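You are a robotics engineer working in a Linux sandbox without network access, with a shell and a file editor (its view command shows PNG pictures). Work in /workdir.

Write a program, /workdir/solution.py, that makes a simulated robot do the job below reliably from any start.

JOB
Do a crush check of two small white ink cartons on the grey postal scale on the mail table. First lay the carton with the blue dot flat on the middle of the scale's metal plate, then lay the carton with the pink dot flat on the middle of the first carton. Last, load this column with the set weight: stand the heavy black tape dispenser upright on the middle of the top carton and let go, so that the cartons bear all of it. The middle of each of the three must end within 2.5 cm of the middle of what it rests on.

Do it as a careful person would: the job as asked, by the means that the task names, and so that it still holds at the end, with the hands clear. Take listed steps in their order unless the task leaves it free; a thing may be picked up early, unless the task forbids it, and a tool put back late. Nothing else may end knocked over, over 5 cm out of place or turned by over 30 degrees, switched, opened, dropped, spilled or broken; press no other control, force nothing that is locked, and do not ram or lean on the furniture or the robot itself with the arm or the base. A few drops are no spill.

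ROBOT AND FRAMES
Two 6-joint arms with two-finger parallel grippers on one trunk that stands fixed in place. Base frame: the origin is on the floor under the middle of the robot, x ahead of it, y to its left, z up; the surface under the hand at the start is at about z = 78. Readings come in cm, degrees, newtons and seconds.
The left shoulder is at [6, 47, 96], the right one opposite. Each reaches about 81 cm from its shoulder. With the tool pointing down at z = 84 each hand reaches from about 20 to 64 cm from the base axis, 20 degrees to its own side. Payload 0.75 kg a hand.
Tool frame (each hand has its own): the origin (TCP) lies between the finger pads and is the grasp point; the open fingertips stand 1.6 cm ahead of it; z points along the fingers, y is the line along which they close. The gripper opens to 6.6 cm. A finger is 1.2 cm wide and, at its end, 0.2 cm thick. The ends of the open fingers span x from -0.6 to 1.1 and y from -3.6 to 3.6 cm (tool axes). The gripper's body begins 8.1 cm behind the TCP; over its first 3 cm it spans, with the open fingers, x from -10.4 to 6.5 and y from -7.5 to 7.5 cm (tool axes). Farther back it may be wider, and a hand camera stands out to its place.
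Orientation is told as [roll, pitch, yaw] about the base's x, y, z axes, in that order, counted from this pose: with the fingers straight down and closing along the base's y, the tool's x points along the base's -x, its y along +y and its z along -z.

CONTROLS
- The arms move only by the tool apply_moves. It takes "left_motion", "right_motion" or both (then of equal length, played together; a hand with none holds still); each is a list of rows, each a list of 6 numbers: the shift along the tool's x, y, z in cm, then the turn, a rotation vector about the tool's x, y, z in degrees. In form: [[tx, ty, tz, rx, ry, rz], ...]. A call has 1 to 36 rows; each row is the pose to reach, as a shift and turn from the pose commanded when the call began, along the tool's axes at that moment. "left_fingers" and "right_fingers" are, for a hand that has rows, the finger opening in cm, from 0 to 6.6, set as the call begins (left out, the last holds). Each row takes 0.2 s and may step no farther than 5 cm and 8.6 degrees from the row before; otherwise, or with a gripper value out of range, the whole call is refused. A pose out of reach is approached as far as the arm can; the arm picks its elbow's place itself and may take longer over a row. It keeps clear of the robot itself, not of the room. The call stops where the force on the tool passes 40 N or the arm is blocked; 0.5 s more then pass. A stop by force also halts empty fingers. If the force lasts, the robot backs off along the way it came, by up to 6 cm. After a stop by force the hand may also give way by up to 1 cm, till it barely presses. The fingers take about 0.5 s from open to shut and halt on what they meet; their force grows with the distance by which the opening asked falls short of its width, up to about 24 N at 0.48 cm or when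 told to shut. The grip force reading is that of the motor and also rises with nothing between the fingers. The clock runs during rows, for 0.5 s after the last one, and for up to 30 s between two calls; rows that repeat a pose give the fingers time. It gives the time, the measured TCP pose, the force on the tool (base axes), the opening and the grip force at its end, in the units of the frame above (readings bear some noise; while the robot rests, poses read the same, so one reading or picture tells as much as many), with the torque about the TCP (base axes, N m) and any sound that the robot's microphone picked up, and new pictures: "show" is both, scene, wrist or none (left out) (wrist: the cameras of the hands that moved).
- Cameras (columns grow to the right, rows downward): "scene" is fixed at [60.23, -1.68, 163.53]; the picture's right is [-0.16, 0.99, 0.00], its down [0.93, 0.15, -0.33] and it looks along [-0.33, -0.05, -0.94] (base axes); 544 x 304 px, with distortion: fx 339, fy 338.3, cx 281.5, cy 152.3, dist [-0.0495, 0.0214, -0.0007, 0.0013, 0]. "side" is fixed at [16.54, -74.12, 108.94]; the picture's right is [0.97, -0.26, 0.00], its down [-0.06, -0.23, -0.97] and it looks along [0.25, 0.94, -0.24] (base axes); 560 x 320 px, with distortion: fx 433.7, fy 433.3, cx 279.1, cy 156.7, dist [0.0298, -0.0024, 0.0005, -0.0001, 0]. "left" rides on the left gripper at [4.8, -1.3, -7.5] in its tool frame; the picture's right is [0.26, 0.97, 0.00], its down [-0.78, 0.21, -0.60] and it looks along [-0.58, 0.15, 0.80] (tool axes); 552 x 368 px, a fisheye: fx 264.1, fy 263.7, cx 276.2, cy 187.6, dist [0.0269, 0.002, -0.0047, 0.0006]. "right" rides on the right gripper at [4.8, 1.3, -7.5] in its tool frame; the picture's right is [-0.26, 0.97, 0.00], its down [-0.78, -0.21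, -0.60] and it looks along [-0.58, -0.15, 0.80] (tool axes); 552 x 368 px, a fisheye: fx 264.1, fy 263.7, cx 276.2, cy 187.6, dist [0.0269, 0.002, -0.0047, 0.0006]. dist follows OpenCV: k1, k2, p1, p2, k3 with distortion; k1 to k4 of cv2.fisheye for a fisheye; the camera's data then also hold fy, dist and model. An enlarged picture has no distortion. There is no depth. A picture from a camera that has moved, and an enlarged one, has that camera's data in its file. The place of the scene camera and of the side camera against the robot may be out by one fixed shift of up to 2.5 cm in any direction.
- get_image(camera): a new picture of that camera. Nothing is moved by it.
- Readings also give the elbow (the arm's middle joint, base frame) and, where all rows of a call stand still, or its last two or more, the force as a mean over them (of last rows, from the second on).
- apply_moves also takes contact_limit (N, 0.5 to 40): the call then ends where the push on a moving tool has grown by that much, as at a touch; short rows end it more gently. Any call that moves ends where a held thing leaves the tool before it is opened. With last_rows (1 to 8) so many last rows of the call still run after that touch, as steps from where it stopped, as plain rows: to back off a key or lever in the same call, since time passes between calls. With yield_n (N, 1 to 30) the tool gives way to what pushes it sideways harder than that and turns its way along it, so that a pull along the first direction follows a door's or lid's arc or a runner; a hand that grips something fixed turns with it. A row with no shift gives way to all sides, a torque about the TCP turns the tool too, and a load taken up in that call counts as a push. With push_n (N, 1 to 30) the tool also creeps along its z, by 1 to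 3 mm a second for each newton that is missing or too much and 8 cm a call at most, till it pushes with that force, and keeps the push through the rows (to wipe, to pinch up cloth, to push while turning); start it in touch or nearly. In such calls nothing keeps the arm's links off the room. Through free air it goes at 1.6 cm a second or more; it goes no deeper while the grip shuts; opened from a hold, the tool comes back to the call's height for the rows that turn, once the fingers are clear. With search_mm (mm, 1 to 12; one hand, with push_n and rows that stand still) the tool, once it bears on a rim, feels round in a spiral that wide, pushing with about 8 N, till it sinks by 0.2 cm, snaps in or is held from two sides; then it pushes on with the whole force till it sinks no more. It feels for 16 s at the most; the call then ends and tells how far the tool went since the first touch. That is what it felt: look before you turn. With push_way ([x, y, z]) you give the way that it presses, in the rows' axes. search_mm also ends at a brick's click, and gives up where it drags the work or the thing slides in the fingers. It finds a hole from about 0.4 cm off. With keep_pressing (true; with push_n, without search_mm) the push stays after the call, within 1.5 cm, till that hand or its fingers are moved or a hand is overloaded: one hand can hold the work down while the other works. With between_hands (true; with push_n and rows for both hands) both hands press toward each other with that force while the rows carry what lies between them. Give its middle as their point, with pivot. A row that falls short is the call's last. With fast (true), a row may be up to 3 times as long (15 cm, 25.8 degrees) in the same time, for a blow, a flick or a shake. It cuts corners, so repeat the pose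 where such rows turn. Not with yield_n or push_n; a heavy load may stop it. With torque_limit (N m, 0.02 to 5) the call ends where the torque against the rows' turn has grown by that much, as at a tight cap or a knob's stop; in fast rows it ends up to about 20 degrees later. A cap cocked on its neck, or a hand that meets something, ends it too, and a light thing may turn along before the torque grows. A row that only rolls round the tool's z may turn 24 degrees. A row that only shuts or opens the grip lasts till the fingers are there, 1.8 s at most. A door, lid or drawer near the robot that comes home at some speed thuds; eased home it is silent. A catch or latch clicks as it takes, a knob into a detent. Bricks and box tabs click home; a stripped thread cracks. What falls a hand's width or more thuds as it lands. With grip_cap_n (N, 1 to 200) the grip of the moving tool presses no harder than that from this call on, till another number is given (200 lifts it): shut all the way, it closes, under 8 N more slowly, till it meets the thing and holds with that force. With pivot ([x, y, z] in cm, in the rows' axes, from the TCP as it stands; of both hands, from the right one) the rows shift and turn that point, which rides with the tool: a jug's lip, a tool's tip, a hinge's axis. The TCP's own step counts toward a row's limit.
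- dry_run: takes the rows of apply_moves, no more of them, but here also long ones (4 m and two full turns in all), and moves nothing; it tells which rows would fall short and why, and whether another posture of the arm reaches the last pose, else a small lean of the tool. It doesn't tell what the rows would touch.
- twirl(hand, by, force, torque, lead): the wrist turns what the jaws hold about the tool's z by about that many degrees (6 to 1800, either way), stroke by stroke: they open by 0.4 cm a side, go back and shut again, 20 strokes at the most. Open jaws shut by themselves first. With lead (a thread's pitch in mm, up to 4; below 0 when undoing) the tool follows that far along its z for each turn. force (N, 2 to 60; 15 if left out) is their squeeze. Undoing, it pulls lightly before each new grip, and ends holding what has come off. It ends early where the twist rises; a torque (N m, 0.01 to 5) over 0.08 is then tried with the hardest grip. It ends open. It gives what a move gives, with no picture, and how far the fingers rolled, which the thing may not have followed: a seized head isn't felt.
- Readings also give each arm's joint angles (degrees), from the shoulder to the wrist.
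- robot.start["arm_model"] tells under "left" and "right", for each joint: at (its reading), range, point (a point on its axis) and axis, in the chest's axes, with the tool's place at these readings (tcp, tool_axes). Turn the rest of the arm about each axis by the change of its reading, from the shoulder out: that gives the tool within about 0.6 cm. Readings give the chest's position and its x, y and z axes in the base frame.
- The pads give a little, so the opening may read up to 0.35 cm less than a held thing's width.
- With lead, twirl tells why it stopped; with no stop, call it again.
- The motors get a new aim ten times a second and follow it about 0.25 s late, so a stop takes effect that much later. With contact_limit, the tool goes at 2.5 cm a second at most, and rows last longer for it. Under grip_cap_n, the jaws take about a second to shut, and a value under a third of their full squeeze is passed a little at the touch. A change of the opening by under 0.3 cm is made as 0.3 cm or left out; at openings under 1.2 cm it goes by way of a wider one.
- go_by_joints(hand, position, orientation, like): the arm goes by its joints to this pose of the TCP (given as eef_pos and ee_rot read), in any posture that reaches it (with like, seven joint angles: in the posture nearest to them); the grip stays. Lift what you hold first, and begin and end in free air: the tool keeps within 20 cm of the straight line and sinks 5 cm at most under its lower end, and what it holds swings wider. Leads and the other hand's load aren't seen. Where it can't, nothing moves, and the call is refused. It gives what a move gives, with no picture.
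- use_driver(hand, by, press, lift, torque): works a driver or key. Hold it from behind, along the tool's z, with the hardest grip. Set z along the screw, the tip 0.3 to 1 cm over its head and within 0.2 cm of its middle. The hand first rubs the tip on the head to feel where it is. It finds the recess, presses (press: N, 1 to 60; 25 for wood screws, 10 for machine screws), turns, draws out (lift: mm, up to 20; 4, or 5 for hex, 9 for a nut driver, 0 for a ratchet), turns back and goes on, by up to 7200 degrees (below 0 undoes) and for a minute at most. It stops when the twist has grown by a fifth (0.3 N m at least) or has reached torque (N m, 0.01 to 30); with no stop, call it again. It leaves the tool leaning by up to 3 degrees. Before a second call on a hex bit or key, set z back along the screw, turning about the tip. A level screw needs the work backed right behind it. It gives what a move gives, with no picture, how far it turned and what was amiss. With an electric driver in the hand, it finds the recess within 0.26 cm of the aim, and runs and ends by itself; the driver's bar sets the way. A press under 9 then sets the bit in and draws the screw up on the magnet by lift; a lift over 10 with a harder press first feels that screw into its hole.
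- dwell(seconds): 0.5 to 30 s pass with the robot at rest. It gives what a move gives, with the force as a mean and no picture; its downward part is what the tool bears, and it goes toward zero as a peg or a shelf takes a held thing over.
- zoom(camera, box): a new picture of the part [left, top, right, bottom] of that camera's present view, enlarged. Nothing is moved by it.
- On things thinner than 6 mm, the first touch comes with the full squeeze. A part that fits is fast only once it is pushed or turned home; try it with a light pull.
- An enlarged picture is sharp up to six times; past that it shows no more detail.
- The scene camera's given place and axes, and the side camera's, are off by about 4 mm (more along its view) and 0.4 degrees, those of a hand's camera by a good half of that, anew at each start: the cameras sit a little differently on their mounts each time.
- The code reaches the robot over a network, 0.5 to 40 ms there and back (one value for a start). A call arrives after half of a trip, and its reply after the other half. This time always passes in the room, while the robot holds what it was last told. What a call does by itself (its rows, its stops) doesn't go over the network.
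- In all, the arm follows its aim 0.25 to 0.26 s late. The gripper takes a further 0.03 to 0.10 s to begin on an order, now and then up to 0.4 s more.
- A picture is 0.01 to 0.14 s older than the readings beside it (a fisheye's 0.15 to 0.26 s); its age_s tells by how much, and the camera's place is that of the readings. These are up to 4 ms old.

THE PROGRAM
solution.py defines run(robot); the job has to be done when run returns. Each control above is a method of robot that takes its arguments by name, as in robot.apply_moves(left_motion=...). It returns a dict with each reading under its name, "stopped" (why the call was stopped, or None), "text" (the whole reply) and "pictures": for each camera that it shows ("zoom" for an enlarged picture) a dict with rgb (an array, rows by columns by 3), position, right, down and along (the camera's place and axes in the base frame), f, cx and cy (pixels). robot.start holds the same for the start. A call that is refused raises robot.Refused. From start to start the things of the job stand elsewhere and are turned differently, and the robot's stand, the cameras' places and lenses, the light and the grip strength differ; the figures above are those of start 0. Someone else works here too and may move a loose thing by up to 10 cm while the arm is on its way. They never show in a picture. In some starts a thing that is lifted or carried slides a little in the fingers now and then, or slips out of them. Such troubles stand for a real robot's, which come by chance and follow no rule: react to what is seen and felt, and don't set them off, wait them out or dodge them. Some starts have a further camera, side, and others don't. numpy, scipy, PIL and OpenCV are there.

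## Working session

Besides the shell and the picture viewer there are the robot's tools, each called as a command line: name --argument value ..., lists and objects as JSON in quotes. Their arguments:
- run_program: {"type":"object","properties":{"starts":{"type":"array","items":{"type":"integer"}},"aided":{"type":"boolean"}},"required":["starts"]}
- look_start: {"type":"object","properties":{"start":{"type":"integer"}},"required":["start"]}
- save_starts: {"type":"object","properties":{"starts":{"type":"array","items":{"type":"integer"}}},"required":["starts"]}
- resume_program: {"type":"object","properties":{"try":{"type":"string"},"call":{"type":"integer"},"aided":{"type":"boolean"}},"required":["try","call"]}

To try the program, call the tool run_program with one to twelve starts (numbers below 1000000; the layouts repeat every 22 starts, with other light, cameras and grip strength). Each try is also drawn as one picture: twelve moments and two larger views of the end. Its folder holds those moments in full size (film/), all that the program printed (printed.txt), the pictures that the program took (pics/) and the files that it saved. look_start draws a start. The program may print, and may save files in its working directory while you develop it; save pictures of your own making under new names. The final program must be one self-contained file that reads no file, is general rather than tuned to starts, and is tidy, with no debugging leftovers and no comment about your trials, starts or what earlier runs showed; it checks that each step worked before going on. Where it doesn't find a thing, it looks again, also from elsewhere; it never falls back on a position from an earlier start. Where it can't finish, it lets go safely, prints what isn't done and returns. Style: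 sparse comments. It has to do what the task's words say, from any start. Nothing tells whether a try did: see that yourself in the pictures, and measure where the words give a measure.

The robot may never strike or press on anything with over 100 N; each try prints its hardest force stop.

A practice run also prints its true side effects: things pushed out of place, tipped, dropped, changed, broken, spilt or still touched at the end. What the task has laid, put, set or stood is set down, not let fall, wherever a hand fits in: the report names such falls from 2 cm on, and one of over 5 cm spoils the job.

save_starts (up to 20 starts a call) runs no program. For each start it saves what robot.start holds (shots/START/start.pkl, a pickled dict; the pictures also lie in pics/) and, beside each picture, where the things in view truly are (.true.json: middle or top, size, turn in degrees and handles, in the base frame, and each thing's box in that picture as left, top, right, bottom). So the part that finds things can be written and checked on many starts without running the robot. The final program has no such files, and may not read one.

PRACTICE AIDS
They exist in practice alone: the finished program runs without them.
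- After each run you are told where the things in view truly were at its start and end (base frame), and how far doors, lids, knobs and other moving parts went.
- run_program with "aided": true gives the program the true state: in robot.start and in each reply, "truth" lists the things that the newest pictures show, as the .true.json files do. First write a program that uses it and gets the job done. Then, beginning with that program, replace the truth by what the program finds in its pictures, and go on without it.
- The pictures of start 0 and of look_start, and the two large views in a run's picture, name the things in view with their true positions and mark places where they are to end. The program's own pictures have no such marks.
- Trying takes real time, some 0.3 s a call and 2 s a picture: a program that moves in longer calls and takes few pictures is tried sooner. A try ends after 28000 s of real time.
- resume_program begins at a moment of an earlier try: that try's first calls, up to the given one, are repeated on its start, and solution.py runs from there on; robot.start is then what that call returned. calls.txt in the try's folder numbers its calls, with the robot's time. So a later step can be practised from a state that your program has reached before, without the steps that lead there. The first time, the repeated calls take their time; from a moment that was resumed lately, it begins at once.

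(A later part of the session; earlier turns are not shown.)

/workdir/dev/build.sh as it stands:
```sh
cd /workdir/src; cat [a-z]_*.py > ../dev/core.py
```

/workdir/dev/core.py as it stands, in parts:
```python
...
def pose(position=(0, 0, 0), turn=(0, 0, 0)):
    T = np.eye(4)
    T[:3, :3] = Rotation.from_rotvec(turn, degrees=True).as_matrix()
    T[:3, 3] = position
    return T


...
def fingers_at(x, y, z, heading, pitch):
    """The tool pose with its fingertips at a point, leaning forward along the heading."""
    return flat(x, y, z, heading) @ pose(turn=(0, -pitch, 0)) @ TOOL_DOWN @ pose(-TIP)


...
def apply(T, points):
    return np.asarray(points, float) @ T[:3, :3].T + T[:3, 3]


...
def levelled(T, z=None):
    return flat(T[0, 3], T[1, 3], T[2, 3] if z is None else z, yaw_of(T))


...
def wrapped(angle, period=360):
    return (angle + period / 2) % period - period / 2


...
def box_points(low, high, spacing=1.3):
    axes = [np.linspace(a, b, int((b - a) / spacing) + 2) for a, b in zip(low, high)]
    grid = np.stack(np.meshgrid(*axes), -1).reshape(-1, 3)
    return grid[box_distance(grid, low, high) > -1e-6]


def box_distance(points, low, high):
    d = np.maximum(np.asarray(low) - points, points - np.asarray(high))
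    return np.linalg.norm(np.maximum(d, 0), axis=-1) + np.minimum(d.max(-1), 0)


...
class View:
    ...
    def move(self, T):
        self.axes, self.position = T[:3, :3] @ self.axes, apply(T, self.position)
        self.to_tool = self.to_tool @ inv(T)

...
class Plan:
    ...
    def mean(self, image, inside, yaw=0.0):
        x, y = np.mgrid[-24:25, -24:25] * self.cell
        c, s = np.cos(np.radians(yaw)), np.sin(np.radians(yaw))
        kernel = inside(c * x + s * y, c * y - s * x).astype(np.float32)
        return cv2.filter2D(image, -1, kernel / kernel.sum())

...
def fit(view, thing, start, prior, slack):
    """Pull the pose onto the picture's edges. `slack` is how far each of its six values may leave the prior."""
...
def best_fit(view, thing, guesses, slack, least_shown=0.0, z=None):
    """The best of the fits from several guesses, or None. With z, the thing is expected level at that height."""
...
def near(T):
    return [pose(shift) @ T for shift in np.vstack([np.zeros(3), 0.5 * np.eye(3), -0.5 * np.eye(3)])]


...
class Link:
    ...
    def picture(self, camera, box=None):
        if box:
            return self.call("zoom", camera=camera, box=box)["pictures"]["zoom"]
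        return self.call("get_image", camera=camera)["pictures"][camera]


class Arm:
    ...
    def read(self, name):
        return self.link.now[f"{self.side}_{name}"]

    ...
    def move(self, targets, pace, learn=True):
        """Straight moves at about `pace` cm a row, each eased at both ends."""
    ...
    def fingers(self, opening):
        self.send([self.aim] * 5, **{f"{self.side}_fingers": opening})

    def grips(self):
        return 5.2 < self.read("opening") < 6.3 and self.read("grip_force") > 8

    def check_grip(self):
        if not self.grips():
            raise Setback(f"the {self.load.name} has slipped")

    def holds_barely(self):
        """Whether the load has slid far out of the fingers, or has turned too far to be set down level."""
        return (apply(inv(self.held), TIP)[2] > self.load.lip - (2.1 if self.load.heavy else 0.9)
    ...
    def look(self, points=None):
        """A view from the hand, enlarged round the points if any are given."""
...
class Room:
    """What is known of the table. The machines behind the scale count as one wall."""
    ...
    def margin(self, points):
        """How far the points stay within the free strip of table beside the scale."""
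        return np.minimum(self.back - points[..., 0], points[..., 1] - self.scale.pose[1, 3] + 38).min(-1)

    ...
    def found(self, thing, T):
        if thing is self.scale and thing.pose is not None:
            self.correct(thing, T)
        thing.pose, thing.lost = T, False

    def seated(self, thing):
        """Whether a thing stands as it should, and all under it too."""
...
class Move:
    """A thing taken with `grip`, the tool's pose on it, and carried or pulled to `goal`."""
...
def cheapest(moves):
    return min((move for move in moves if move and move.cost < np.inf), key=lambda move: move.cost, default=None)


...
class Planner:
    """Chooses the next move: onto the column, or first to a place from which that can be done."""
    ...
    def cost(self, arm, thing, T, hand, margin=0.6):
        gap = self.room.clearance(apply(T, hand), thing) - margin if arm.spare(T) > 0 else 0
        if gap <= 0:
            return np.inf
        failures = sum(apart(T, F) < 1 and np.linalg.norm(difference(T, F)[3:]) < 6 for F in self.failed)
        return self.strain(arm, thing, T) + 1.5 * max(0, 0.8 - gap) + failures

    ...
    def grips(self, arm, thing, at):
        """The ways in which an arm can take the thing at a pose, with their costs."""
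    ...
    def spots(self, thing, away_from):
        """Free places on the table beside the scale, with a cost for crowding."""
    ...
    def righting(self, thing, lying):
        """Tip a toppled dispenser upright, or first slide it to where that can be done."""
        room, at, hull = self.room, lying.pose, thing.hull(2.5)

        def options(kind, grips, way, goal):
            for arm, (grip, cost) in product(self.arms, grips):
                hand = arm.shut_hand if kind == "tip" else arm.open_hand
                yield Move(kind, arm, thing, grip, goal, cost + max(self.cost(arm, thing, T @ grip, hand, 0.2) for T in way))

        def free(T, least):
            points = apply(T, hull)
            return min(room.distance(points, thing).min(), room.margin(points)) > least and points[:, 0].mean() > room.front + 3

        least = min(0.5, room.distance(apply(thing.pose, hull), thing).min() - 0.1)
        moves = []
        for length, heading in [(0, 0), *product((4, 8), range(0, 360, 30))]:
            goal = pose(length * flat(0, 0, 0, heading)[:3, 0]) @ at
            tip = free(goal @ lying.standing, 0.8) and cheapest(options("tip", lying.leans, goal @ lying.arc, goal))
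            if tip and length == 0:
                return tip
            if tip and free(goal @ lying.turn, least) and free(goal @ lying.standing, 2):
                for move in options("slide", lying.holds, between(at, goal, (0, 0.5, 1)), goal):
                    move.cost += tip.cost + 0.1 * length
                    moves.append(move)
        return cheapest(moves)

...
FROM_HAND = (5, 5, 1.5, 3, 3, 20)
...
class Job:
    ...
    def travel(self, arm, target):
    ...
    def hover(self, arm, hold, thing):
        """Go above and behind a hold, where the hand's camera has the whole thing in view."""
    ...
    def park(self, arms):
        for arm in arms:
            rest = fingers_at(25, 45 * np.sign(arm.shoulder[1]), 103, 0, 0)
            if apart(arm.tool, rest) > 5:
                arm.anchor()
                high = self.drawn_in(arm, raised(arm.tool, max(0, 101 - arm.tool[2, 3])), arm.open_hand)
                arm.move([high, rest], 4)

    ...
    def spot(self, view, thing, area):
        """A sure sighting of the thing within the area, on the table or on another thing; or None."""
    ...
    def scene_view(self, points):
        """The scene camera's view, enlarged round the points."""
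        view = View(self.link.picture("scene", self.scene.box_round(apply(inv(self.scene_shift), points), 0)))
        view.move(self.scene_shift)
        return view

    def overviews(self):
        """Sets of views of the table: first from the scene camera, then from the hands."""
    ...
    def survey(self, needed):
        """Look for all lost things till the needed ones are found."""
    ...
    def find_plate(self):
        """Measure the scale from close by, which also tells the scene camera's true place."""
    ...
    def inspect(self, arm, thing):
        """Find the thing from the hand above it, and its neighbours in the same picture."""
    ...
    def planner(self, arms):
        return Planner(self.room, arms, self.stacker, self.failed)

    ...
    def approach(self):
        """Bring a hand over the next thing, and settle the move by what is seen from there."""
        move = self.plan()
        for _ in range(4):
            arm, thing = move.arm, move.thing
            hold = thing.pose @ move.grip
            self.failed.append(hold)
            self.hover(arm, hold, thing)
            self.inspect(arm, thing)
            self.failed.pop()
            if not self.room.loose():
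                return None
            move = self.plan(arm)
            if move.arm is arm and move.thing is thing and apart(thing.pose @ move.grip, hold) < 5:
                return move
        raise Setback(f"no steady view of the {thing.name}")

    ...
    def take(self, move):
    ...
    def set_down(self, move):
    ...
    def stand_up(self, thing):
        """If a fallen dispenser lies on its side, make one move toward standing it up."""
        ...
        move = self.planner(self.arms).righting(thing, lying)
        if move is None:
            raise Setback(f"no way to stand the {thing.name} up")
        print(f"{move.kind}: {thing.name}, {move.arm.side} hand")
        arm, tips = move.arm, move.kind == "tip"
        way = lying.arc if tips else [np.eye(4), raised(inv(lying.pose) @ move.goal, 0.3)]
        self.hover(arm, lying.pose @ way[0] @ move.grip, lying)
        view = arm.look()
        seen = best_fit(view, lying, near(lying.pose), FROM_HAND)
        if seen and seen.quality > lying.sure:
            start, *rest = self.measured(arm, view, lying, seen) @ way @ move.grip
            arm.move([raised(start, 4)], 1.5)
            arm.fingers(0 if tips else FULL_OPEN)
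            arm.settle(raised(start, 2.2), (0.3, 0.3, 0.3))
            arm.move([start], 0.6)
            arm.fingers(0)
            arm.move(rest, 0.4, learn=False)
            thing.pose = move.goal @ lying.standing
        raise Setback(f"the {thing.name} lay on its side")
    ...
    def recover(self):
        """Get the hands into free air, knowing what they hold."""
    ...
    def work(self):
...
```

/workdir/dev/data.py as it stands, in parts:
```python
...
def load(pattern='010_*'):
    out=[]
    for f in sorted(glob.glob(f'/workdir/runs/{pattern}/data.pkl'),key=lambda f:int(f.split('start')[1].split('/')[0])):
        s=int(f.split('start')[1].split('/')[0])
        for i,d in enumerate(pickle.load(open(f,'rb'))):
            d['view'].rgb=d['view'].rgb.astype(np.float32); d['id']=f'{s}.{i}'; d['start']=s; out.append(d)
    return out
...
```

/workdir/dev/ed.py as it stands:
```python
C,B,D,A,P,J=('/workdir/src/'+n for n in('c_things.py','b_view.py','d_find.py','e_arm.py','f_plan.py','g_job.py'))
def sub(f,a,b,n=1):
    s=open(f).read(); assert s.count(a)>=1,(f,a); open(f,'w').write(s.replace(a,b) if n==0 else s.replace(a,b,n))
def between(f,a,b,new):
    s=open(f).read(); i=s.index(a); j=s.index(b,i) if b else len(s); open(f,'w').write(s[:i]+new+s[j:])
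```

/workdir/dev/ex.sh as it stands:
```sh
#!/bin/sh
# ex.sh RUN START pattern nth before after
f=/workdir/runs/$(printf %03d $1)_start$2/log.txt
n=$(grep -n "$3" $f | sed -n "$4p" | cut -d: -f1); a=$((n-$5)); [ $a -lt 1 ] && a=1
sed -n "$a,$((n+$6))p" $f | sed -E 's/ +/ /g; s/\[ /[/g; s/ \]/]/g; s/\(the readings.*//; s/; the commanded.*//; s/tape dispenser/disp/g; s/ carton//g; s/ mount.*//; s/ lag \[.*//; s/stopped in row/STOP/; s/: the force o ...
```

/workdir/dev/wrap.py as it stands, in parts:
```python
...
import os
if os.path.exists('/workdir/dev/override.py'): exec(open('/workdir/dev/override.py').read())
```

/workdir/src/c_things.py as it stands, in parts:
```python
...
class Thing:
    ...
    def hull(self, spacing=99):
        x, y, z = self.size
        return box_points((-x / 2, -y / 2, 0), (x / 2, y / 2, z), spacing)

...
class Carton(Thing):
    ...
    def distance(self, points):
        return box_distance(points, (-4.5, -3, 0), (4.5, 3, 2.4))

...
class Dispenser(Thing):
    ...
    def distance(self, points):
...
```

```bash
cd /workdir/dev; ./ex.sh 38 115 "PRINT tip" 1 8 22; cat > override.py <<'E'
def _exp(robot):
    job=Job(robot); JOB[0]=job; room=job.room; D=room.layers[2]; L,R=job.arms
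    rng=np.random.default_rng(int(abs(robot.start['left_eef_pos'][0])*100))
    job.survey(room.things); job.find_plate()
    def truth(tag):
        R.look(); job.link.picture('scene'); t=ST['truth']['tape dispenser']; log('TRUTH',tag,t['centre'],t['yaw'],t['tilt']); builtins.print(tag,t['centre'],t['yaw'],t['tilt']); return t
    real=Planner.righting
    for k in range(3):
        P=job.planner([R]); spots,crowd=P.spots(D,None); side=rng.choice([-1,1]); found=None
        for i in rng.permutation(len(spots)):
            S=spots[i]; lie=apply(S@pose((0,side*6.5,0)),D.hull(2))
            if room.distance(lie,D).min()<3 or lie[:,0].mean()<room.front+5 or room.margin(lie)<2: continue
            m=cheapest(Move('relay',R,D,g,S,c+P.cost(R,D,S@g,R.open_hand)) for g,c in P.grips(R,D,D.pose))
            way=[cheapest(Move('t',R,D,fingers_at(0,0,0,h,0),None,abs(wrapped(h-side*90))/90+max(P.cost(R,D,S@pose((-2.7,side*y,6))@fingers_at(0,0,0,h,0),R.shut_hand) for y in(-4,6))) for h in range(0,360,30))][0]
            if m and way and m.cost<3: found=m; break
        if not found: builtins.print('no set-up'); return
        try:
            job.hover(R,D.pose@m.grip,D); job.inspect(R,D); job.take(m); job.set_down(m)
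            S=D.pose; path=[S@pose((-2.7,side*y,z))@way.grip for y,z in((-3.5,9.5),(-3.5,6.2),(-1,6.2),(2,6.6),(4,6.6),(5.5,6.3),(5.5,11))]
            job.travel(R,path[0]); R.fingers(0); R.move(path[1:],.5,learn=False); R.fingers(6.6)
        except Setback as e: builtins.print('set-up',e); job.recover()
        job.park(job.arms); t=truth('toppled')
        D.lost=D.fell=True
        if k==1:
            def forced(self,thing,lying,n=[0]):
                n[0]+=1; d=room.distance
                if n[0]==1: room.distance=lambda p,s=None: np.minimum(d(p,s),box_distance(apply(inv(lying.pose),p)*(1,-lying.side,1),(-9,3,0),(9,9,3)))
                try: return real(self,thing,lying)
                finally: room.distance=d
            Planner.righting=forced
        else: Planner.righting=real
        for n in range(5):
            next(job.overviews())
            seen=job.spot(job.scene_view(box_points((24,-40,78),(64,5,84),99)),D,WORK_AREA)
            if seen: room.found(D,levelled(seen.pose,TABLE)); D.fell=False; break
            try: job.stand_up(D); builtins.print('not seen'); break
            except Setback as e: builtins.print(e); job.recover()
            truth('after')
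        if D.lost: return
core.run=_exp
E
```

```text
 search disp z87.3: (51.4,11.8,87.4 y-22 t2.1) m0.93 r0.41 s0.54 TRUE(30.0,-8.9,77.3 y-30 t90)@23
 #24 316.1s l 11r [25.27 45.05 104.82] F[10.8 -3. 3.3] o6.58 d35 
 #25 zoom 'scene'
 search disp z78.0: (27.6,-4.5,77.9 y140 t0.0) m0.78 r0.52 s1.00 TRUE(30.0,-8.9,77.3 y-30 t90)@25
 search disp z82.4: (37.7,26.5,82.5 y164 t0.0) m0.64 r0.36 s0.79 TRUE(30.0,-8.9,77.3 y-30 t90)@25
 search disp z84.9: (60.5,9.5,85.0 y88 t0.0) m0.18 r0.59 s1.00 TRUE(30.0,-8.9,77.3 y-30 t90)@25
 search disp z87.3: (54.0,12.3,87.3 y-36 t0.0) m0.48 r0.59 s1.00 TRUE(30.0,-8.9,77.3 y-30 t90)@25
 search disp z78.0: (31.7,-7.5,78.3 y-33 t0.1) m0.81 r0.81 s1.00 TRUE(30.0,-8.9,77.3 y-30 t90)@25
PRINT tip: disp, right hand
 #26 327.6s r 21r [28.35 -12.62 93.15] F[2. 1.8 7.3] o6.60 d36 
 #27 get_image 'right'}
 best disp: (31.3,-5.5,78.3 y-28 t2.1) m0.87 r0.91 t1.0 s1.00 TRUE(30.0,-8.9,77.3 y-30 t90)@27
 error right [-2.68 0.14 -0.47] -> (31.8,-6.3,78.0 y-33 t0.0)
 #28 330.3s r 8r [30.3 -11.85 87.99] F[-0.1 1.4 6.6] o6.60 d34 
 fingers 0
 #29 332.2s r 5r [30.3 -11.87 87.93] F[-0.6 -0.5 4.4] o0.00 d34 
 #30 333.7s r 5r [30.25 -11.48 86.33] F[2. 2.4 6.5] o0.00 d34 
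 #31 335.9s r 8r [30.11 -11.61 84.1] F[1. 1.9 6.8] o0.00 d33 
 fingers 0
 #32 337.4s r 5r [30.09 -11.64 84.06] F[1.3 0.6 6.2] o0.00 d33 
 #33 345.1s r 36r [34.47 -5.02 86.39] F[-7.3 -10.7 0.3] o0.00 d42 
 #34 346.9s r 6r [34.83 -4.41 87.42] F[-8.3 -13.1 0.6] o0.00 d43 
PRINT the disp lay on its side
RECOVER
 #35 349.6s r 11r [35.01 -4.51 92.73] F[0.4 -0.9 -9.1] o0.00 d44 
 fingers 6.6
 #36 351.5s r 5r [35.11 -4.51 92.99] F[5.1 6.1 -3.6] o6.60 d44 
SURVEY
 #37 355.7s r 18r [25.07 -45.26 104.76] F[8.4 2.3 3.3] o6.60 d34 
 #38 zoom 'scene'
 #39 zoom 'scene'
```

run_program --starts '[4,15]' --aided true

```text
start 4: the program ran to its end; ended at 24 s after 9 calls; force stops 0; side effects: none; picture: runs/039_start4/film.png
truly, at the start (base frame, cm): cyan ink box middle [33.5, 0.7, 79.2], turned 90.0 degrees; postal scale pan top [51.0, 22.0, 82.4], turned -90.0 degrees; magenta ink box middle [51.6, 0.6, 79.2], turned 90.0 degrees; tape dispenser middle [54.5, -9.1, 81.6], turned -180.0 degrees; postal scale unit switch middle [38.8, 15.0, 81.5], turned to -7.0 degrees (shut -7.0, open 7.0); postal scale tare button middle [38.8, 27.2, 81.3], slid to -0.0 (shut 0.0, open 0.2); scale pan middle [51.0, 22.0, 82.1], slid to 0.05 (shut -0.1, open 0.7); postal scale middle [48.0, 22.0, 79.5], turned -90.0 degrees; postal scale power button middle [38.8, 29.8, 81.3], slid to -0.0 (shut 0.0, open 0.2); blunt pencil middle [52.0, -25.2, 78.4], turned -93.0 degrees; disc duplicator check button middle [64.7, -12.3, 95.5], slid to -0.0 (shut 0.0, open 0.2); disc duplicator copy button middle [64.7, -9.0, 95.5], slid to -0.0 (shut 0.0, open 0.2); blunt pencil middle [55.0, -25.2, 78.4], turned -84.0 degrees; mail table far left drawer middle [48.3, 2.7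, 65.6], slid to 0.0 (shut 0.0, open 35.2); label printer print button middle [71.6, 23.0, 86.8], slid to -0.0 (shut 0.0, open 0.2); disc duplicator power switch middle [69.0, -12.0, 98.5], turned to -7.0 degrees (shut -7.0, open 7.0)
truly, at the end (base frame, cm): cyan ink box middle [33.5, 0.7, 79.2], turned 90.0 degrees; postal scale pan top [51.0, 22.0, 82.4], turned -90.0 degrees; magenta ink box middle [51.6, 0.6, 79.2], turned 90.0 degrees; tape dispenser middle [54.5, -9.1, 81.6], turned -180.0 degrees; postal scale unit switch middle [38.8, 15.0, 81.5], turned to -7.0 degrees (shut -7.0, open 7.0); postal scale tare button middle [38.8, 27.2, 81.3], slid to -0.0 (shut 0.0, open 0.2); postal scale power button middle [38.8, 29.8, 81.3], slid to -0.0 (shut 0.0, open 0.2); scale pan middle [51.0, 22.0, 82.1], slid to 0.05 (shut -0.1, open 0.7); postal scale middle [48.0, 22.0, 79.5], turned -90.0 degrees; coaster with transfer middle [40.0, -51.0, 78.2], turned -85.0 degrees; coaster with transfer middle [40.0, -62.0, 78.2], turned -80.0 degrees; label printer print button middle [71.6, 23.0, 86.8], slid to -0.0 (shut 0.0, open 0.2); mail table far left drawer middle [48.3, 2.7, 65.6], slid to 0.0 (shut 0.0, open 35.2); label printer power switch middle [71.6, 30.8, 87.0], turned to -7.0 degrees (shut -7.0, open 7.0); scale lead middle [70.4, 34.4, 82.7]; coaster heat press power switch middle [55.5, -44.0, 80.1], turned to -7.0 degrees (shut -7.0, open 7.0)
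truly, parts that move: postal scale unit switch turns from -7 (shut) to 7 (open) degrees: -7 at the start, -7 to -7 on the way, -7 at the end; postal scale tare button slides from 0 (shut) to 2 (open) mm: -0 at the start, -0 to -0 on the way, -0 at the end; scale pan slides from -1 (shut) to 7 (open) mm: 0.5 at the start, 0.5 to 0.5 on the way, 0.5 at the end; postal scale power button slides from 0 (shut) to 2 (open) mm: -0 at the start, -0 to -0 on the way, -0 at the end; disc duplicator check button slides from 0 (shut) to 2 (open) mm: -0 at the start, -0 to -0 on the way, -0 at the end; disc duplicator copy button slides from 0 (shut) to 2 (open) mm: -0 at the start, -0 to -0 on the way, -0 at the end; mail table far left drawer slides from 0 (shut) to 352 (open) mm: 0 at the start, 0 to 0 on the way, 0 at the end; label printer print button slides from 0 (shut) to 2 (open) mm: -0 at the start, -0 to -0 on the way, -0 at the end
no set-up

start 15: the program ran to its end; ended at 26 s after 9 calls; force stops 0; side effects: none; picture: runs/039_start15/film.png
truly, at the start (base frame, cm): cyan ink box middle [33.9, -16.1, 79.2], turned 90.0 degrees; postal scale pan top [51.0, 12.0, 82.4], turned -90.0 degrees; magenta ink box middle [50.5, -9.3, 79.2], turned 90.0 degrees; tape dispenser middle [41.6, -23.8, 81.6], turned -180.0 degrees; postal scale unit switch middle [38.8, 5.0, 81.5], turned to -7.0 degrees (shut -7.0, open 7.0); postal scale tare button middle [38.8, 17.2, 81.3], slid to -0.0 (shut 0.0, open 0.2); postal scale power button middle [38.8, 19.8, 81.3], slid to -0.0 (shut 0.0, open 0.2); scale pan middle [51.0, 12.0, 82.1], slid to 0.05 (shut -0.1, open 0.7); postal scale middle [48.0, 12.0, 79.5], turned -90.0 degrees; disc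 duplicator check button middle [64.7, -22.3, 95.5], slid to -0.0 (shut 0.0, open 0.2); disc duplicator copy button middle [64.7, -19.0, 95.5], slid to -0.0 (shut 0.0, open 0.2); disc duplicator power switch middle [69.0, -22.0, 98.5], turned to -7.0 degrees (shut -7.0, open 7.0); blunt pencil middle [52.0, -35.2, 78.4], turned -93.0 degrees; blunt pencil middle [55.0, -35.2, 78.4], turned -84.0 degrees; duplicator master tray middle [70.7, -16.0, 87.3], slid to 0.0 (shut 0.0, open 14.5); label printer print button middle [71.6, 13.0, 86.8], slid to -0.0 (shut 0.0, open 0.2)
truly, at the end (base frame, cm): cyan ink box middle [33.9, -16.1, 79.2], turned 90.0 degrees; postal scale pan top [51.0, 12.0, 82.4], turned -90.0 degrees; magenta ink box middle [50.5, -9.3, 79.2], turned 90.0 degrees; tape dispenser middle [41.6, -23.8, 81.6], turned -180.0 degrees; postal scale tare button middle [38.8, 17.2, 81.3], slid to -0.0 (shut 0.0, open 0.2); postal scale unit switch middle [38.8, 5.0, 81.5], turned to -7.0 degrees (shut -7.0, open 7.0); postal scale power button middle [38.8, 19.8, 81.3], slid to -0.0 (shut 0.0, open 0.2); postal scale middle [48.0, 12.0, 79.5], turned -90.0 degrees; scale pan middle [51.0, 12.0, 82.1], slid to 0.05 (shut -0.1, open 0.7); coaster with transfer middle [40.0, -61.0, 78.2], turned -85.0 degrees; label printer print button middle [71.6, 13.0, 86.8], slid to -0.0 (shut 0.0, open 0.2); label printer power switch middle [71.6, 20.8, 87.0], turned to -7.0 degrees (shut -7.0, open 7.0); mail table far left drawer middle [48.3, -7.3, 65.6], slid to 0.0 (shut 0.0, open 35.2); scale lead middle [70.4, 24.4, 82.7]; blunt pencil middle [52.0, -35.2, 78.4], turned -93.0 degrees; coaster heat press power switch middle [55.5, -54.0, 80.1], turned to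 -7.0 degrees (shut -7.0, open 7.0)
truly, parts that move: postal scale unit switch turns from -7 (shut) to 7 (open) degrees: -7 at the start, -7 to -7 on the way, -7 at the end; postal scale tare button slides from 0 (shut) to 2 (open) mm: -0 at the start, -0 to -0 on the way, -0 at the end; postal scale power button slides from 0 (shut) to 2 (open) mm: -0 at the start, -0 to -0 on the way, -0 at the end; scale pan slides from -1 (shut) to 7 (open) mm: 0.5 at the start, 0.5 to 0.5 on the way, 0.5 at the end; disc duplicator check button slides from 0 (shut) to 2 (open) mm: -0 at the start, -0 to -0 on the way, -0 at the end; disc duplicator copy button slides from 0 (shut) to 2 (open) mm: -0 at the start, -0 to -0 on the way, -0 at the end; disc duplicator power switch turns from -7 (shut) to 7 (open) degrees: -7 at the start, -7 to -7 on the way, -7 at the end; duplicator master tray slides from 0 (shut) to 145 (open) mm: 0 at the start, 0 to 0 on the way, 0 at the end
no set-up
```

```bash
cd /workdir/dev; python3 - <<'E'
s=open('override.py').read()
s=s.replace("""    job.survey(room.things); job.find_plate()
""","""    loose=Room.loose; Room.loose=lambda self:[t for t in self.layers[:2] if not self.seated(t)]
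    job.work(); Room.loose=loose
""").replace("m.cost<3","m.cost<6")
open('override.py','w').write(s)
E
```

```text
(no output)
```

run_program --starts '[4,7]' --aided true

```text
start 4: the program ran to its end; ended at 372 s after 204 calls; force stops 0; side effects: desk tape tipped; picture: runs/040_start4/film.png
truly, at the start (base frame, cm): cyan ink box middle [33.5, 0.7, 79.2], turned 90.0 degrees; postal scale pan top [51.0, 22.0, 82.4], turned -90.0 degrees; magenta ink box middle [51.6, 0.6, 79.2], turned 90.0 degrees; tape dispenser middle [54.5, -9.1, 81.6], turned -180.0 degrees; postal scale unit switch middle [38.8, 15.0, 81.5], turned to -7.0 degrees (shut -7.0, open 7.0); postal scale tare button middle [38.8, 27.2, 81.3], slid to -0.0 (shut 0.0, open 0.2); scale pan middle [51.0, 22.0, 82.1], slid to 0.05 (shut -0.1, open 0.7); postal scale middle [48.0, 22.0, 79.5], turned -90.0 degrees; postal scale power button middle [38.8, 29.8, 81.3], slid to -0.0 (shut 0.0, open 0.2); blunt pencil middle [52.0, -25.2, 78.4], turned -93.0 degrees; disc duplicator check button middle [64.7, -12.3, 95.5], slid to -0.0 (shut 0.0, open 0.2); disc duplicator copy button middle [64.7, -9.0, 95.5], slid to -0.0 (shut 0.0, open 0.2); blunt pencil middle [55.0, -25.2, 78.4], turned -84.0 degrees; mail table far left drawer middle [48.3, 2.7, 65.6], slid to 0.0 (shut 0.0, open 35.2); label printer print button middle [71.6, 23.0, 86.8], slid to -0.0 (shut 0.0, open 0.2); disc duplicator power switch middle [69.0, -12.0, 98.5], turned to -7.0 degrees (shut -7.0, open 7.0)
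truly, at the end (base frame, cm): cyan ink box middle [51.0, 21.3, 83.5], turned 61.0 degrees; postal scale pan top [51.0, 22.0, 82.3], turned -90.0 degrees; magenta ink box middle [50.7, 20.8, 85.9], turned 59.0 degrees; tape dispenser middle [35.5, 1.1, 80.9], turned -133.0 degrees; postal scale unit switch middle [38.8, 15.0, 81.5], turned to -7.0 degrees (shut -7.0, open 7.0); postal scale tare button middle [38.8, 27.2, 81.3], slid to -0.0 (shut 0.0, open 0.2); postal scale middle [48.0, 22.0, 79.5], turned -90.0 degrees; scale pan middle [51.0, 22.0, 82.0], slid to 0.07 (shut -0.1, open 0.7); coaster with transfer middle [40.0, -51.0, 78.2], turned -85.0 degrees; postal scale power button middle [38.8, 29.8, 81.3], slid to -0.0 (shut 0.0, open 0.2); disc duplicator copy button middle [64.7, -9.0, 95.5], slid to -0.0 (shut 0.0, open 0.2); disc duplicator check button middle [64.7, -12.3, 95.5], slid to -0.0 (shut 0.0, open 0.2); mail table far left drawer middle [48.3, 2.7, 65.6], slid to 0.0 (shut 0.0, open 35.2); coaster with transfer middle [40.0, -62.0, 78.2], turned -80.0 degrees; disc duplicator power switch middle [69.0, -12.0, 98.5], turned to -7.0 degrees (shut -7.0, open 7.0); blunt pencil middle [52.0, -25.2, 78.4], turned -93.0 degrees
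truly, parts that move: postal scale unit switch turns from -7 (shut) to 7 (open) degrees: -7 at the start, -7 to -7 on the way, -7 at the end; postal scale tare button slides from 0 (shut) to 2 (open) mm: -0 at the start, -0 to -0 on the way, -0 at the end; scale pan slides from -1 (shut) to 7 (open) mm: 0.5 at the start, 0.5 to 3.1 on the way, 0.7 at the end; postal scale power button slides from 0 (shut) to 2 (open) mm: -0 at the start, -0 to -0 on the way, -0 at the end; disc duplicator check button slides from 0 (shut) to 2 (open) mm: -0 at the start, -0 to -0 on the way, -0 at the end; disc duplicator copy button slides from 0 (shut) to 2 (open) mm: -0 at the start, -0 to -0 on the way, -0 at the end; mail table far left drawer slides from 0 (shut) to 352 (open) mm: 0 at the start, 0 to 0 on the way, 0 at the end; label printer print button slides from 0 (shut) to 2 (open) mm: -0 at the start, -0 to -0 on the way, -0 at the end
stack: blue carton, left hand
stack: pink carton, left hand
the pink carton has slipped
the left arm was stopped
stack: pink carton, left hand
toppled [36.8, 1.4, 81.6] -138.0 0
toppled [35.5, 1.1, 80.9] -133.0 90
no way to stand the tape dispenser up
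after [35.5, 1.1, 80.9] -133.0 90
tip: tape dispenser, left hand
the tape dispenser lay on its side
after [35.5, 1.1, 80.9] -133.0 90
tip: tape dispenser, left hand
the tape dispenser lay on its side
after [35.5, 1.1, 80.9] -133.0 90
tip: tape dispenser, left hand
the tape dispenser lay on its side
after [35.5, 1.1, 80.9] -133.0 90
tip: tape dispenser, left hand
the tape dispenser lay on its side
after [35.5, 1.1, 80.9] -133.0 90

start 7: the program ran to its end; ended at 391 s after 205 calls; force stops 0; side effects: none; picture: runs/040_start7/film.png
truly, at the start (base frame, cm): cyan ink box middle [34.2, -5.3, 79.2], turned 90.0 degrees; postal scale pan top [51.0, 17.0, 82.4], turned -90.0 degrees; magenta ink box middle [47.7, -1.8, 79.2], turned 90.0 degrees; tape dispenser middle [40.2, -12.6, 81.6], turned -180.0 degrees; postal scale unit switch middle [38.8, 10.0, 81.5], turned to -7.0 degrees (shut -7.0, open 7.0); postal scale tare button middle [38.8, 22.2, 81.3], slid to -0.0 (shut 0.0, open 0.2); postal scale power button middle [38.8, 24.8, 81.3], slid to -0.0 (shut 0.0, open 0.2); blunt pencil middle [52.0, -30.2, 78.4], turned -93.0 degrees; disc duplicator check button middle [64.7, -17.3, 95.5], slid to -0.0 (shut 0.0, open 0.2); scale pan middle [51.0, 17.0, 82.1], slid to 0.05 (shut -0.1, open 0.7); disc duplicator copy button middle [64.7, -14.0, 95.5], slid to -0.0 (shut 0.0, open 0.2); postal scale middle [48.0, 17.0, 79.5], turned -90.0 degrees; blunt pencil middle [55.0, -30.2, 78.4], turned -84.0 degrees; disc duplicator power switch middle [69.0, -17.0, 98.5], turned to -7.0 degrees (shut -7.0, open 7.0); duplicator master tray middle [70.7, -11.0, 87.3], slid to 0.0 (shut 0.0, open 14.5); mail table far left drawer middle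 [48.3, -2.3, 65.6], slid to 0.0 (shut 0.0, open 35.2)
truly, at the end (base frame, cm): cyan ink box middle [51.3, 16.8, 83.5], turned 55.0 degrees; postal scale pan top [51.0, 17.0, 82.3], turned -90.0 degrees; magenta ink box middle [51.1, 16.9, 85.9], turned 56.0 degrees; tape dispenser middle [45.9, -11.3, 81.6], turned -115.0 degrees; coaster with transfer middle [40.0, -56.0, 78.2], turned -85.0 degrees; postal scale power button middle [38.8, 24.8, 81.3], slid to -0.0 (shut 0.0, open 0.2); postal scale tare button middle [38.8, 22.2, 81.3], slid to -0.0 (shut 0.0, open 0.2); coaster with transfer middle [40.0, -67.0, 78.2], turned -80.0 degrees; coaster heat press power switch middle [55.5, -49.0, 80.1], turned to -7.0 degrees (shut -7.0, open 7.0); blunt pencil middle [52.0, -30.2, 78.4], turned -93.0 degrees; blunt pencil middle [55.0, -30.2, 78.4], turned -84.0 degrees; postal scale middle [48.0, 17.0, 79.5], turned -90.0 degrees; postal scale unit switch middle [38.8, 10.0, 81.5], turned to -7.0 degrees (shut -7.0, open 7.0); scale pan middle [51.0, 17.0, 82.0], slid to 0.07 (shut -0.1, open 0.7)
truly, parts that move: postal scale unit switch turns from -7 (shut) to 7 (open) degrees: -7 at the start, -7 to -7 on the way, -7 at the end; postal scale tare button slides from 0 (shut) to 2 (open) mm: -0 at the start, -0 to -0 on the way, -0 at the end; postal scale power button slides from 0 (shut) to 2 (open) mm: -0 at the start, -0 to -0 on the way, -0 at the end; disc duplicator check button slides from 0 (shut) to 2 (open) mm: -0 at the start, -0 to -0 on the way, -0 at the end; scale pan slides from -1 (shut) to 7 (open) mm: 0.5 at the start, 0.5 to 2.7 on the way, 0.7 at the end; disc duplicator copy button slides from 0 (shut) to 2 (open) mm: -0 at the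 start, -0 to -0 on the way, -0 at the end; disc duplicator power switch turns from -7 (shut) to 7 (open) degrees: -7 at the start, -7 to -7 on the way, -7 at the end; duplicator master tray slides from 0 (shut) to 145 (open) mm: 0 at the start, 0 to 0 on the way, 0 at the end
stack: blue carton, left hand
stack: pink carton, left hand
toppled [40.2, -3.1, 80.9] -150.0 90
tip: tape dispenser, right hand
the tape dispenser lay on its side
after [43.5, -9.8, 81.6] -157.0 0
toppled [35.6, -8.4, 81.6] -60.0 0
toppled [37.9, -6.9, 80.9] -117.0 90
tip: tape dispenser, right hand
the tape dispenser lay on its side
after [45.9, -11.3, 81.6] -115.0 0
```

```bash
cd /workdir/dev; ./ex.sh 40 4 "PRINT tip" 1 3 8; ./ex.sh 40 4 "PRINT the pink carton has slipped" 1 12 14; ./ex.sh 40 7 "PRINT tip" 1 0 4;  ./ex.sh 40 7 "PRINT tip" 2 0 4
```

```text
 search disp z82.3: (59.2,28.4,82.3 y-42 t0.0) m0.56 r0.23 s1.00 TRUE(35.5,1.1,77.3 y47 t90)@166
 search disp z84.9: (56.7,31.1,84.8 y-6 t0.0) m0.38 r0.43 s1.00 TRUE(35.5,1.1,77.3 y47 t90)@166
 search disp z87.2: (55.7,25.9,87.2 y-90 t0.0) m0.14 r0.60 s1.00 TRUE(35.5,1.1,77.3 y47 t90)@166
PRINT tip: disp, left hand
 #167 305.6s l 24r [34.22 2.88 93.16] F[2.4 -1.3 6.2] o6.59 d45 
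 #168 get_image 'left'}
 best disp: (38.0,-0.7,77.9 y48 t0.7) m0.17 r0.97 t0.0 s0.73 TRUE(35.5,1.1,77.3 y47 t90)@168
RECOVER
 #169 308.9s l 11r [34.13 2.89 97.97] F[-0.1 -1.2 -8.7] o6.59 d47 
 #170 get_image 'right'}
 #171 get_image 'scene'}
TRUTH after [35.5, 1.1, 80.9] -133.0 90
 #40 73.3s l 17r [51.42 1.3 82.65] F[1.8 -5.1 5.] o6.59 d57 
 #41 zoom 'left'
 best pink: (51.7,1.2,77.6 y0 t0.3) m1.00 r1.00 t1.0 s0.98 TRUE(51.6,0.6,78.0 y0 t0)@41
 error left [3.57 -2.58 -3.13] -> (51.7,1.2,77.6 y0 t0.0)
 #42 74.5s l 3r [51.35 1.35 81.74] F[-14.3 21. 1.7] o6.59 d57 
 #43 75.7s l 3r [51.43 1.12 82.05] F[10.8 -14. -3.4] o6.59 d57 
 #44 77.2s l 5r [51.28 1.23 80.2] F[3.6 -4.9 3.4] o6.59 d57 
 #45 78.3s l 3r [51.28 1.29 79.69] F[0.2 -1.1 3.9] o6.59 d57 
 fingers 0
 #46 80.1s l 5r [51.33 1.26 79.65] F[6.5 -11.2 5.5] o5.81 d57 
LIFT
 #47 81.6s l 5r [51.56 0.99 81.14] F[-3.9 5.7 -5.2] o5.97 d58 
PRINT the pink has slipped
RECOVER
 #48 84.2s l 11r [51.59 0.9 85.77] F[9.8 -12.3 1.7] o0.00 d58 STOP 8 (left hand): the held thing left the tool
PRINT the left arm was stopped
RECOVER
 #49 86.9s l 11r [51.37 1.06 92.51] F[2.5 -1.9 -7.1] o0.00 d59 
 #50 87.7s l 0r [51.24 1.19 92.52] F[-16.9 23.5 -2.6] o0.00 d59 
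 fingers 6.6
 #51 89.6s l 5r [51.25 1.19 92.49] F[-12.8 18. -1.9] o6.59 d59 
SURVEY
 #52 94.2s l 20r [25.22 44.89 104.94] F[8.9 -1.9 4.] o6.59 d35 
 #53 zoom 'scene'
 #54 zoom 'scene'
 #55 zoom 'scene'
 search pink z78.0: (52.2,0.4,78.5 y0 t0.2) m1.00 r0.85 s1.00 TRUE(51.8,0.4,78.0 y0 t0)@55
PRINT tip: disp, right hand
 #103 188.5s r 23r [36.4 -6.27 93.12] F[1.3 4.8 6.8] o6.61 d49 
 #104 get_image 'right'}
 best disp: (42.7,-6.5,78.3 y30 t4.0) m1.00 r0.98 t1.0 s0.69 TRUE(40.2,-3.1,77.3 y30 t90)@104
 error right [5.55 2.09 -1.73] -> (42.3,-5.5,78.2 y31 t0.0)
PRINT tip: disp, right hand
 #188 362.7s r 23r [35.94 -6.27 92.86] F[2.6 4.5 7.] o6.61 d52 
 #189 get_image 'right'}
 best disp: (41.4,-8.8,78.2 y62 t2.7) m0.91 r1.00 t1.0 s0.93 TRUE(37.9,-6.9,77.3 y63 t90)@189
 error right [3.91 2.94 -1.3] -> (41.0,-8.2,78.0 y63 t0.0)
```

```bash
cd /workdir/dev; cat > /tmp/e.py <<'E'
from ed import *
sub(P,"product((4, 8), range(0, 360, 30))","product((3, 5, 7, 10), range(0, 360, 30))")
sub(P,"free(goal @ lying.standing, 2):","free(goal @ lying.standing, 1.5):")
sub(J,'''        seen = best_fit(view, lying, near(lying.pose), FROM_HAND)
        if seen and seen.quality > lying.sure:
''','''        seen = max((fit(view, lying, T, T, FROM_HAND) for T in near(lying.pose)), key=lambda seen: seen.rim)
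        if seen.rim > 0.8:
''')
sub(A,'''    def check_grip(self):
        if not self.grips():
''','''    def check_grip(self):
        """Shut the fingers again if their grip has slackened, and make sure that they still have the load."""
        if not self.grips():
            self.fingers(0)
        if not self.grips():
''')
E
PYTHONPATH=/workdir/dev:$PYTHONPATH python3 /tmp/e.py; sh build.sh; python3 - <<'E'
s=open('/workdir/dev/override.py').read()
s=s.replace("if k==1:","if k!=1:").replace("((-3.5,9.5),(-3.5,6.2),(-1,6.2),(2,6.6),(4,6.6),(5.5,6.3),(5.5,11))","((-3.5,9.5),(-3.5,5.9),(-1,5.9),(2,6.4),(4,6.4),(6.5,6.0),(6.5,11))").replace("range(5)","range(4)")
open('/workdir/dev/override.py','w').write(s)
E
```

```text
(no output)
```

run_program --starts '[4,12,1]' --aided true

```text
start 4: the program ran to its end; ended at 489 s after 275 calls; force stops 0; side effects: none; picture: runs/041_start4/film.png
truly, at the start (base frame, cm): cyan ink box middle [33.5, 0.7, 79.2], turned 90.0 degrees; postal scale pan top [51.0, 22.0, 82.4], turned -90.0 degrees; magenta ink box middle [51.6, 0.6, 79.2], turned 90.0 degrees; tape dispenser middle [54.5, -9.1, 81.6], turned -180.0 degrees; postal scale unit switch middle [38.8, 15.0, 81.5], turned to -7.0 degrees (shut -7.0, open 7.0); postal scale tare button middle [38.8, 27.2, 81.3], slid to -0.0 (shut 0.0, open 0.2); scale pan middle [51.0, 22.0, 82.1], slid to 0.05 (shut -0.1, open 0.7); postal scale middle [48.0, 22.0, 79.5], turned -90.0 degrees; postal scale power button middle [38.8, 29.8, 81.3], slid to -0.0 (shut 0.0, open 0.2); blunt pencil middle [52.0, -25.2, 78.4], turned -93.0 degrees; disc duplicator check button middle [64.7, -12.3, 95.5], slid to -0.0 (shut 0.0, open 0.2); disc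 duplicator copy button middle [64.7, -9.0, 95.5], slid to -0.0 (shut 0.0, open 0.2); blunt pencil middle [55.0, -25.2, 78.4], turned -84.0 degrees; mail table far left drawer middle [48.3, 2.7, 65.6], slid to 0.0 (shut 0.0, open 35.2); label printer print button middle [71.6, 23.0, 86.8], slid to -0.0 (shut 0.0, open 0.2); disc duplicator power switch middle [69.0, -12.0, 98.5], turned to -7.0 degrees (shut -7.0, open 7.0)
truly, at the end (base frame, cm): cyan ink box middle [50.8, 21.3, 83.5], turned 61.0 degrees; postal scale pan top [51.0, 22.0, 82.3], turned -90.0 degrees; magenta ink box middle [50.7, 21.2, 85.9], turned 60.0 degrees; tape dispenser middle [40.4, -3.4, 81.6], turned -134.0 degrees; coaster with transfer middle [40.0, -51.0, 78.2], turned -85.0 degrees; postal scale power button middle [38.8, 29.8, 81.3], slid to -0.0 (shut 0.0, open 0.2); postal scale tare button middle [38.8, 27.2, 81.3], slid to -0.0 (shut 0.0, open 0.2); coaster with transfer middle [40.0, -62.0, 78.2], turned -80.0 degrees; coaster heat press power switch middle [55.5, -44.0, 80.1], turned to -7.0 degrees (shut -7.0, open 7.0); postal scale unit switch middle [38.8, 15.0, 81.5], turned to -7.0 degrees (shut -7.0, open 7.0); postal scale middle [48.0, 22.0, 79.5], turned -90.0 degrees; scale pan middle [51.0, 22.0, 82.0], slid to 0.07 (shut -0.1, open 0.7); blunt pencil middle [52.0, -25.2, 78.4], turned -93.0 degrees; blunt pencil middle [55.0, -25.2, 78.4], turned -84.0 degrees
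truly, parts that move: postal scale unit switch turns from -7 (shut) to 7 (open) degrees: -7 at the start, -7 to -7 on the way, -7 at the end; postal scale tare button slides from 0 (shut) to 2 (open) mm: -0 at the start, -0 to -0 on the way, -0 at the end; scale pan slides from -1 (shut) to 7 (open) mm: 0.5 at the start, 0.5 to 2.5 on the way, 0.7 at the end; postal scale power button slides from 0 (shut) to 2 (open) mm: -0 at the start, -0 to -0 on the way, -0 at the end; disc duplicator check button slides from 0 (shut) to 2 (open) mm: -0 at the start, -0 to -0 on the way, -0 at the end; disc duplicator copy button slides from 0 (shut) to 2 (open) mm: -0 at the start, -0 to -0 on the way, -0 at the end; mail table far left drawer slides from 0 (shut) to 352 (open) mm: 0 at the start, 0 to 0 on the way, 0 at the end; label printer print button slides from 0 (shut) to 2 (open) mm: -0 at the start, -0 to -0 on the way, -0 at the end
stack: blue carton, left hand
stack: pink carton, left hand
the pink carton has slid in the fingers
stack: pink carton, left hand
the pink carton has slid in the fingers
stack: pink carton, left hand
toppled [41.0, -4.0, 80.9] -140.0 90
slide: tape dispenser, right hand
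the tape dispenser lay on its side
after [44.4, -6.3, 80.9] -143.0 90
tip: tape dispenser, right hand
the tape dispenser lay on its side
after [39.2, -0.3, 81.6] -136.0 0
toppled [35.6, 0.8, 80.9] -134.0 90
tip: tape dispenser, left hand
the tape dispenser lay on its side
after [40.3, -3.7, 81.6] -134.0 0
set-up the tape dispenser has slid in the fingers
toppled [40.4, -3.4, 81.6] -134.0 0

start 12: the program ran to its end; ended at 197 s after 109 calls; force stops 0; side effects: desk tape tipped; picture: runs/041_start12/film.png
truly, at the start (base frame, cm): cyan ink box middle [32.9, -1.9, 79.2], turned 90.0 degrees; postal scale pan top [51.0, 17.0, 82.4], turned -90.0 degrees; magenta ink box middle [46.4, 1.2, 79.2], turned 90.0 degrees; tape dispenser middle [44.4, -12.9, 81.6], turned -180.0 degrees; postal scale unit switch middle [38.8, 10.0, 81.5], turned to -7.0 degrees (shut -7.0, open 7.0); postal scale tare button middle [38.8, 22.2, 81.3], slid to -0.0 (shut 0.0, open 0.2); postal scale power button middle [38.8, 24.8, 81.3], slid to -0.0 (shut 0.0, open 0.2); scale pan middle [51.0, 17.0, 82.1], slid to 0.05 (shut -0.1, open 0.7); postal scale middle [48.0, 17.0, 79.5], turned -90.0 degrees; disc duplicator check button middle [64.7, -17.3, 95.5], slid to -0.0 (shut 0.0, open 0.2); disc duplicator copy button middle [64.7, -14.0, 95.5], slid to -0.0 (shut 0.0, open 0.2); blunt pencil middle [52.0, -30.2, 78.4], turned -93.0 degrees; blunt pencil middle [55.0, -30.2, 78.4], turned -84.0 degrees; disc duplicator power switch middle [69.0, -17.0, 98.5], turned to -7.0 degrees (shut -7.0, open 7.0); duplicator master tray middle [70.7, -11.0, 87.3], slid to 0.0 (shut 0.0, open 14.5); duplicator copy tray middle [70.7, -11.0, 80.5], slid to 0.0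 (shut 0.0, open 14.5)
truly, at the end (base frame, cm): cyan ink box middle [51.1, 16.5, 83.5], turned 56.0 degrees; postal scale pan top [51.0, 17.0, 82.3], turned -90.0 degrees; magenta ink box middle [50.9, 16.6, 85.9], turned 56.0 degrees; tape dispenser middle [37.6, -7.5, 80.9], turned -180.0 degrees; coaster with transfer middle [40.0, -56.0, 78.2], turned -85.0 degrees; postal scale power button middle [38.8, 24.8, 81.3], slid to -0.0 (shut 0.0, open 0.2); postal scale tare button middle [38.8, 22.2, 81.3], slid to -0.0 (shut 0.0, open 0.2); coaster with transfer middle [40.0, -67.0, 78.2], turned -80.0 degrees; coaster heat press power switch middle [55.5, -49.0, 80.1], turned to -7.0 degrees (shut -7.0, open 7.0); blunt pencil middle [52.0, -30.2, 78.4], turned -93.0 degrees; blunt pencil middle [55.0, -30.2, 78.4], turned -84.0 degrees; postal scale middle [48.0, 17.0, 79.5], turned -90.0 degrees; postal scale unit switch middle [38.8, 10.0, 81.5], turned to -7.0 degrees (shut -7.0, open 7.0); scale pan middle [51.0, 17.0, 82.0], slid to 0.07 (shut -0.1, open 0.7)
truly, parts that move: postal scale unit switch turns from -7 (shut) to 7 (open) degrees: -7 at the start, -7 to -7 on the way, -7 at the end; postal scale tare button slides from 0 (shut) to 2 (open) mm: -0 at the start, -0 to -0 on the way, -0 at the end; postal scale power button slides from 0 (shut) to 2 (open) mm: -0 at the start, -0 to -0 on the way, -0 at the end; scale pan slides from -1 (shut) to 7 (open) mm: 0.5 at the start, 0.5 to 2.9 on the way, 0.7 at the end; disc duplicator check button slides from 0 (shut) to 2 (open) mm: -0 at the start, -0 to -0 on the way, -0 at the end; disc duplicator copy button slides from 0 (shut) to 2 (open) mm: -0 at the start, -0 to -0 on the way, -0 at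 the end; disc duplicator power switch turns from -7 (shut) to 7 (open) degrees: -7 at the start, -7 to -7 on the way, -7 at the end; duplicator master tray slides from 0 (shut) to 145 (open) mm: 0 at the start, 0 to 0 on the way, 0 at the end
stack: blue carton, left hand
stack: pink carton, left hand
toppled [37.6, -7.5, 80.9] -180.0 90
not seen

start 1: the program ran to its end; ended at 245 s after 138 calls; force stops 0; side effects: desk tape tipped; picture: runs/041_start1/film.png
truly, at the start (base frame, cm): cyan ink box middle [39.9, -10.4, 79.2], turned 90.0 degrees; postal scale pan top [51.0, 17.0, 82.4], turned -90.0 degrees; magenta ink box middle [47.9, 0.1, 79.2], turned 90.0 degrees; tape dispenser middle [37.1, -21.3, 81.6], turned -180.0 degrees; postal scale unit switch middle [38.8, 10.0, 81.5], turned to -7.0 degrees (shut -7.0, open 7.0); disc duplicator check button middle [64.7, -17.3, 95.5], slid to -0.0 (shut 0.0, open 0.2); postal scale tare button middle [38.8, 22.2, 81.3], slid to -0.0 (shut 0.0, open 0.2); disc duplicator copy button middle [64.7, -14.0, 95.5], slid to -0.0 (shut 0.0, open 0.2); blunt pencil middle [52.0, -30.2, 78.4], turned -93.0 degrees; postal scale power button middle [38.8, 24.8, 81.3], slid to -0.0 (shut 0.0, open 0.2); blunt pencil middle [55.0, -30.2, 78.4], turned -84.0 degrees; scale pan middle [51.0, 17.0, 82.1], slid to 0.05 (shut -0.1, open 0.7); postal scale middle [48.0, 17.0, 79.5], turned -90.0 degrees; disc duplicator power switch middle [69.0, -17.0, 98.5], turned to -7.0 degrees (shut -7.0, open 7.0); duplicator master tray middle [70.7, -11.0, 87.3], slid to 0.0 (shut 0.0, open 14.5); duplicator copy tray middle [70.7, -11.0, 80.5], slid to 0.0 (shut 0.0, open 14.5)
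truly, at the end (base frame, cm): cyan ink box middle [51.0, 16.5, 83.5], turned 56.0 degrees; postal scale pan top [51.0, 17.0, 82.3], turned -90.0 degrees; magenta ink box middle [50.8, 16.5, 85.9], turned 57.0 degrees; tape dispenser middle [36.3, -12.0, 80.9], turned 164.0 degrees; coaster with transfer middle [40.0, -56.0, 78.2], turned -85.0 degrees; postal scale power button middle [38.8, 24.8, 81.3], slid to -0.0 (shut 0.0, open 0.2); postal scale tare button middle [38.8, 22.2, 81.3], slid to -0.0 (shut 0.0, open 0.2); coaster with transfer middle [40.0, -67.0, 78.2], turned -80.0 degrees; coaster heat press power switch middle [55.5, -49.0, 80.1], turned to -7.0 degrees (shut -7.0, open 7.0); blunt pencil middle [52.0, -30.2, 78.4], turned -93.0 degrees; blunt pencil middle [55.0, -30.2, 78.4], turned -84.0 degrees; postal scale middle [48.0, 17.0, 79.5], turned -90.0 degrees; postal scale unit switch middle [38.8, 10.0, 81.5], turned to -7.0 degrees (shut -7.0, open 7.0); scale pan middle [51.0, 17.0, 82.0], slid to 0.07 (shut -0.1, open 0.7)
truly, parts that move: postal scale unit switch turns from -7 (shut) to 7 (open) degrees: -7 at the start, -7 to -7 on the way, -7 at the end; disc duplicator check button slides from 0 (shut) to 2 (open) mm: -0 at the start, -0 to -0 on the way, -0 at the end; postal scale tare button slides from 0 (shut) to 2 (open) mm: -0 at the start, -0 to -0 on the way, -0 at the end; disc duplicator copy button slides from 0 (shut) to 2 (open) mm: -0 at the start, -0 to -0 on the way, -0 at the end; postal scale power button slides from 0 (shut) to 2 (open) mm: -0 at the start, -0 to -0 on the way, -0 at the end; scale pan slides from -1 (shut) to 7 (open) mm: 0.5 at the start, 0.5 to 2.3 on the way, 0.7 at the end; disc duplicator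 power switch turns from -7 (shut) to 7 (open) degrees: -7 at the start, -7 to -7 on the way, -7 at the end; duplicator master tray slides from 0 (shut) to 145 (open) mm: 0 at the start, 0 to 0 on the way, 0 at the end
relay: blue carton, right hand
stack: blue carton, left hand
stack: pink carton, left hand
set-up the tape dispenser has shifted
toppled [36.1, -27.4, 81.6] 179.0 0
toppled [36.3, -12.0, 80.9] 164.0 90
not seen
```

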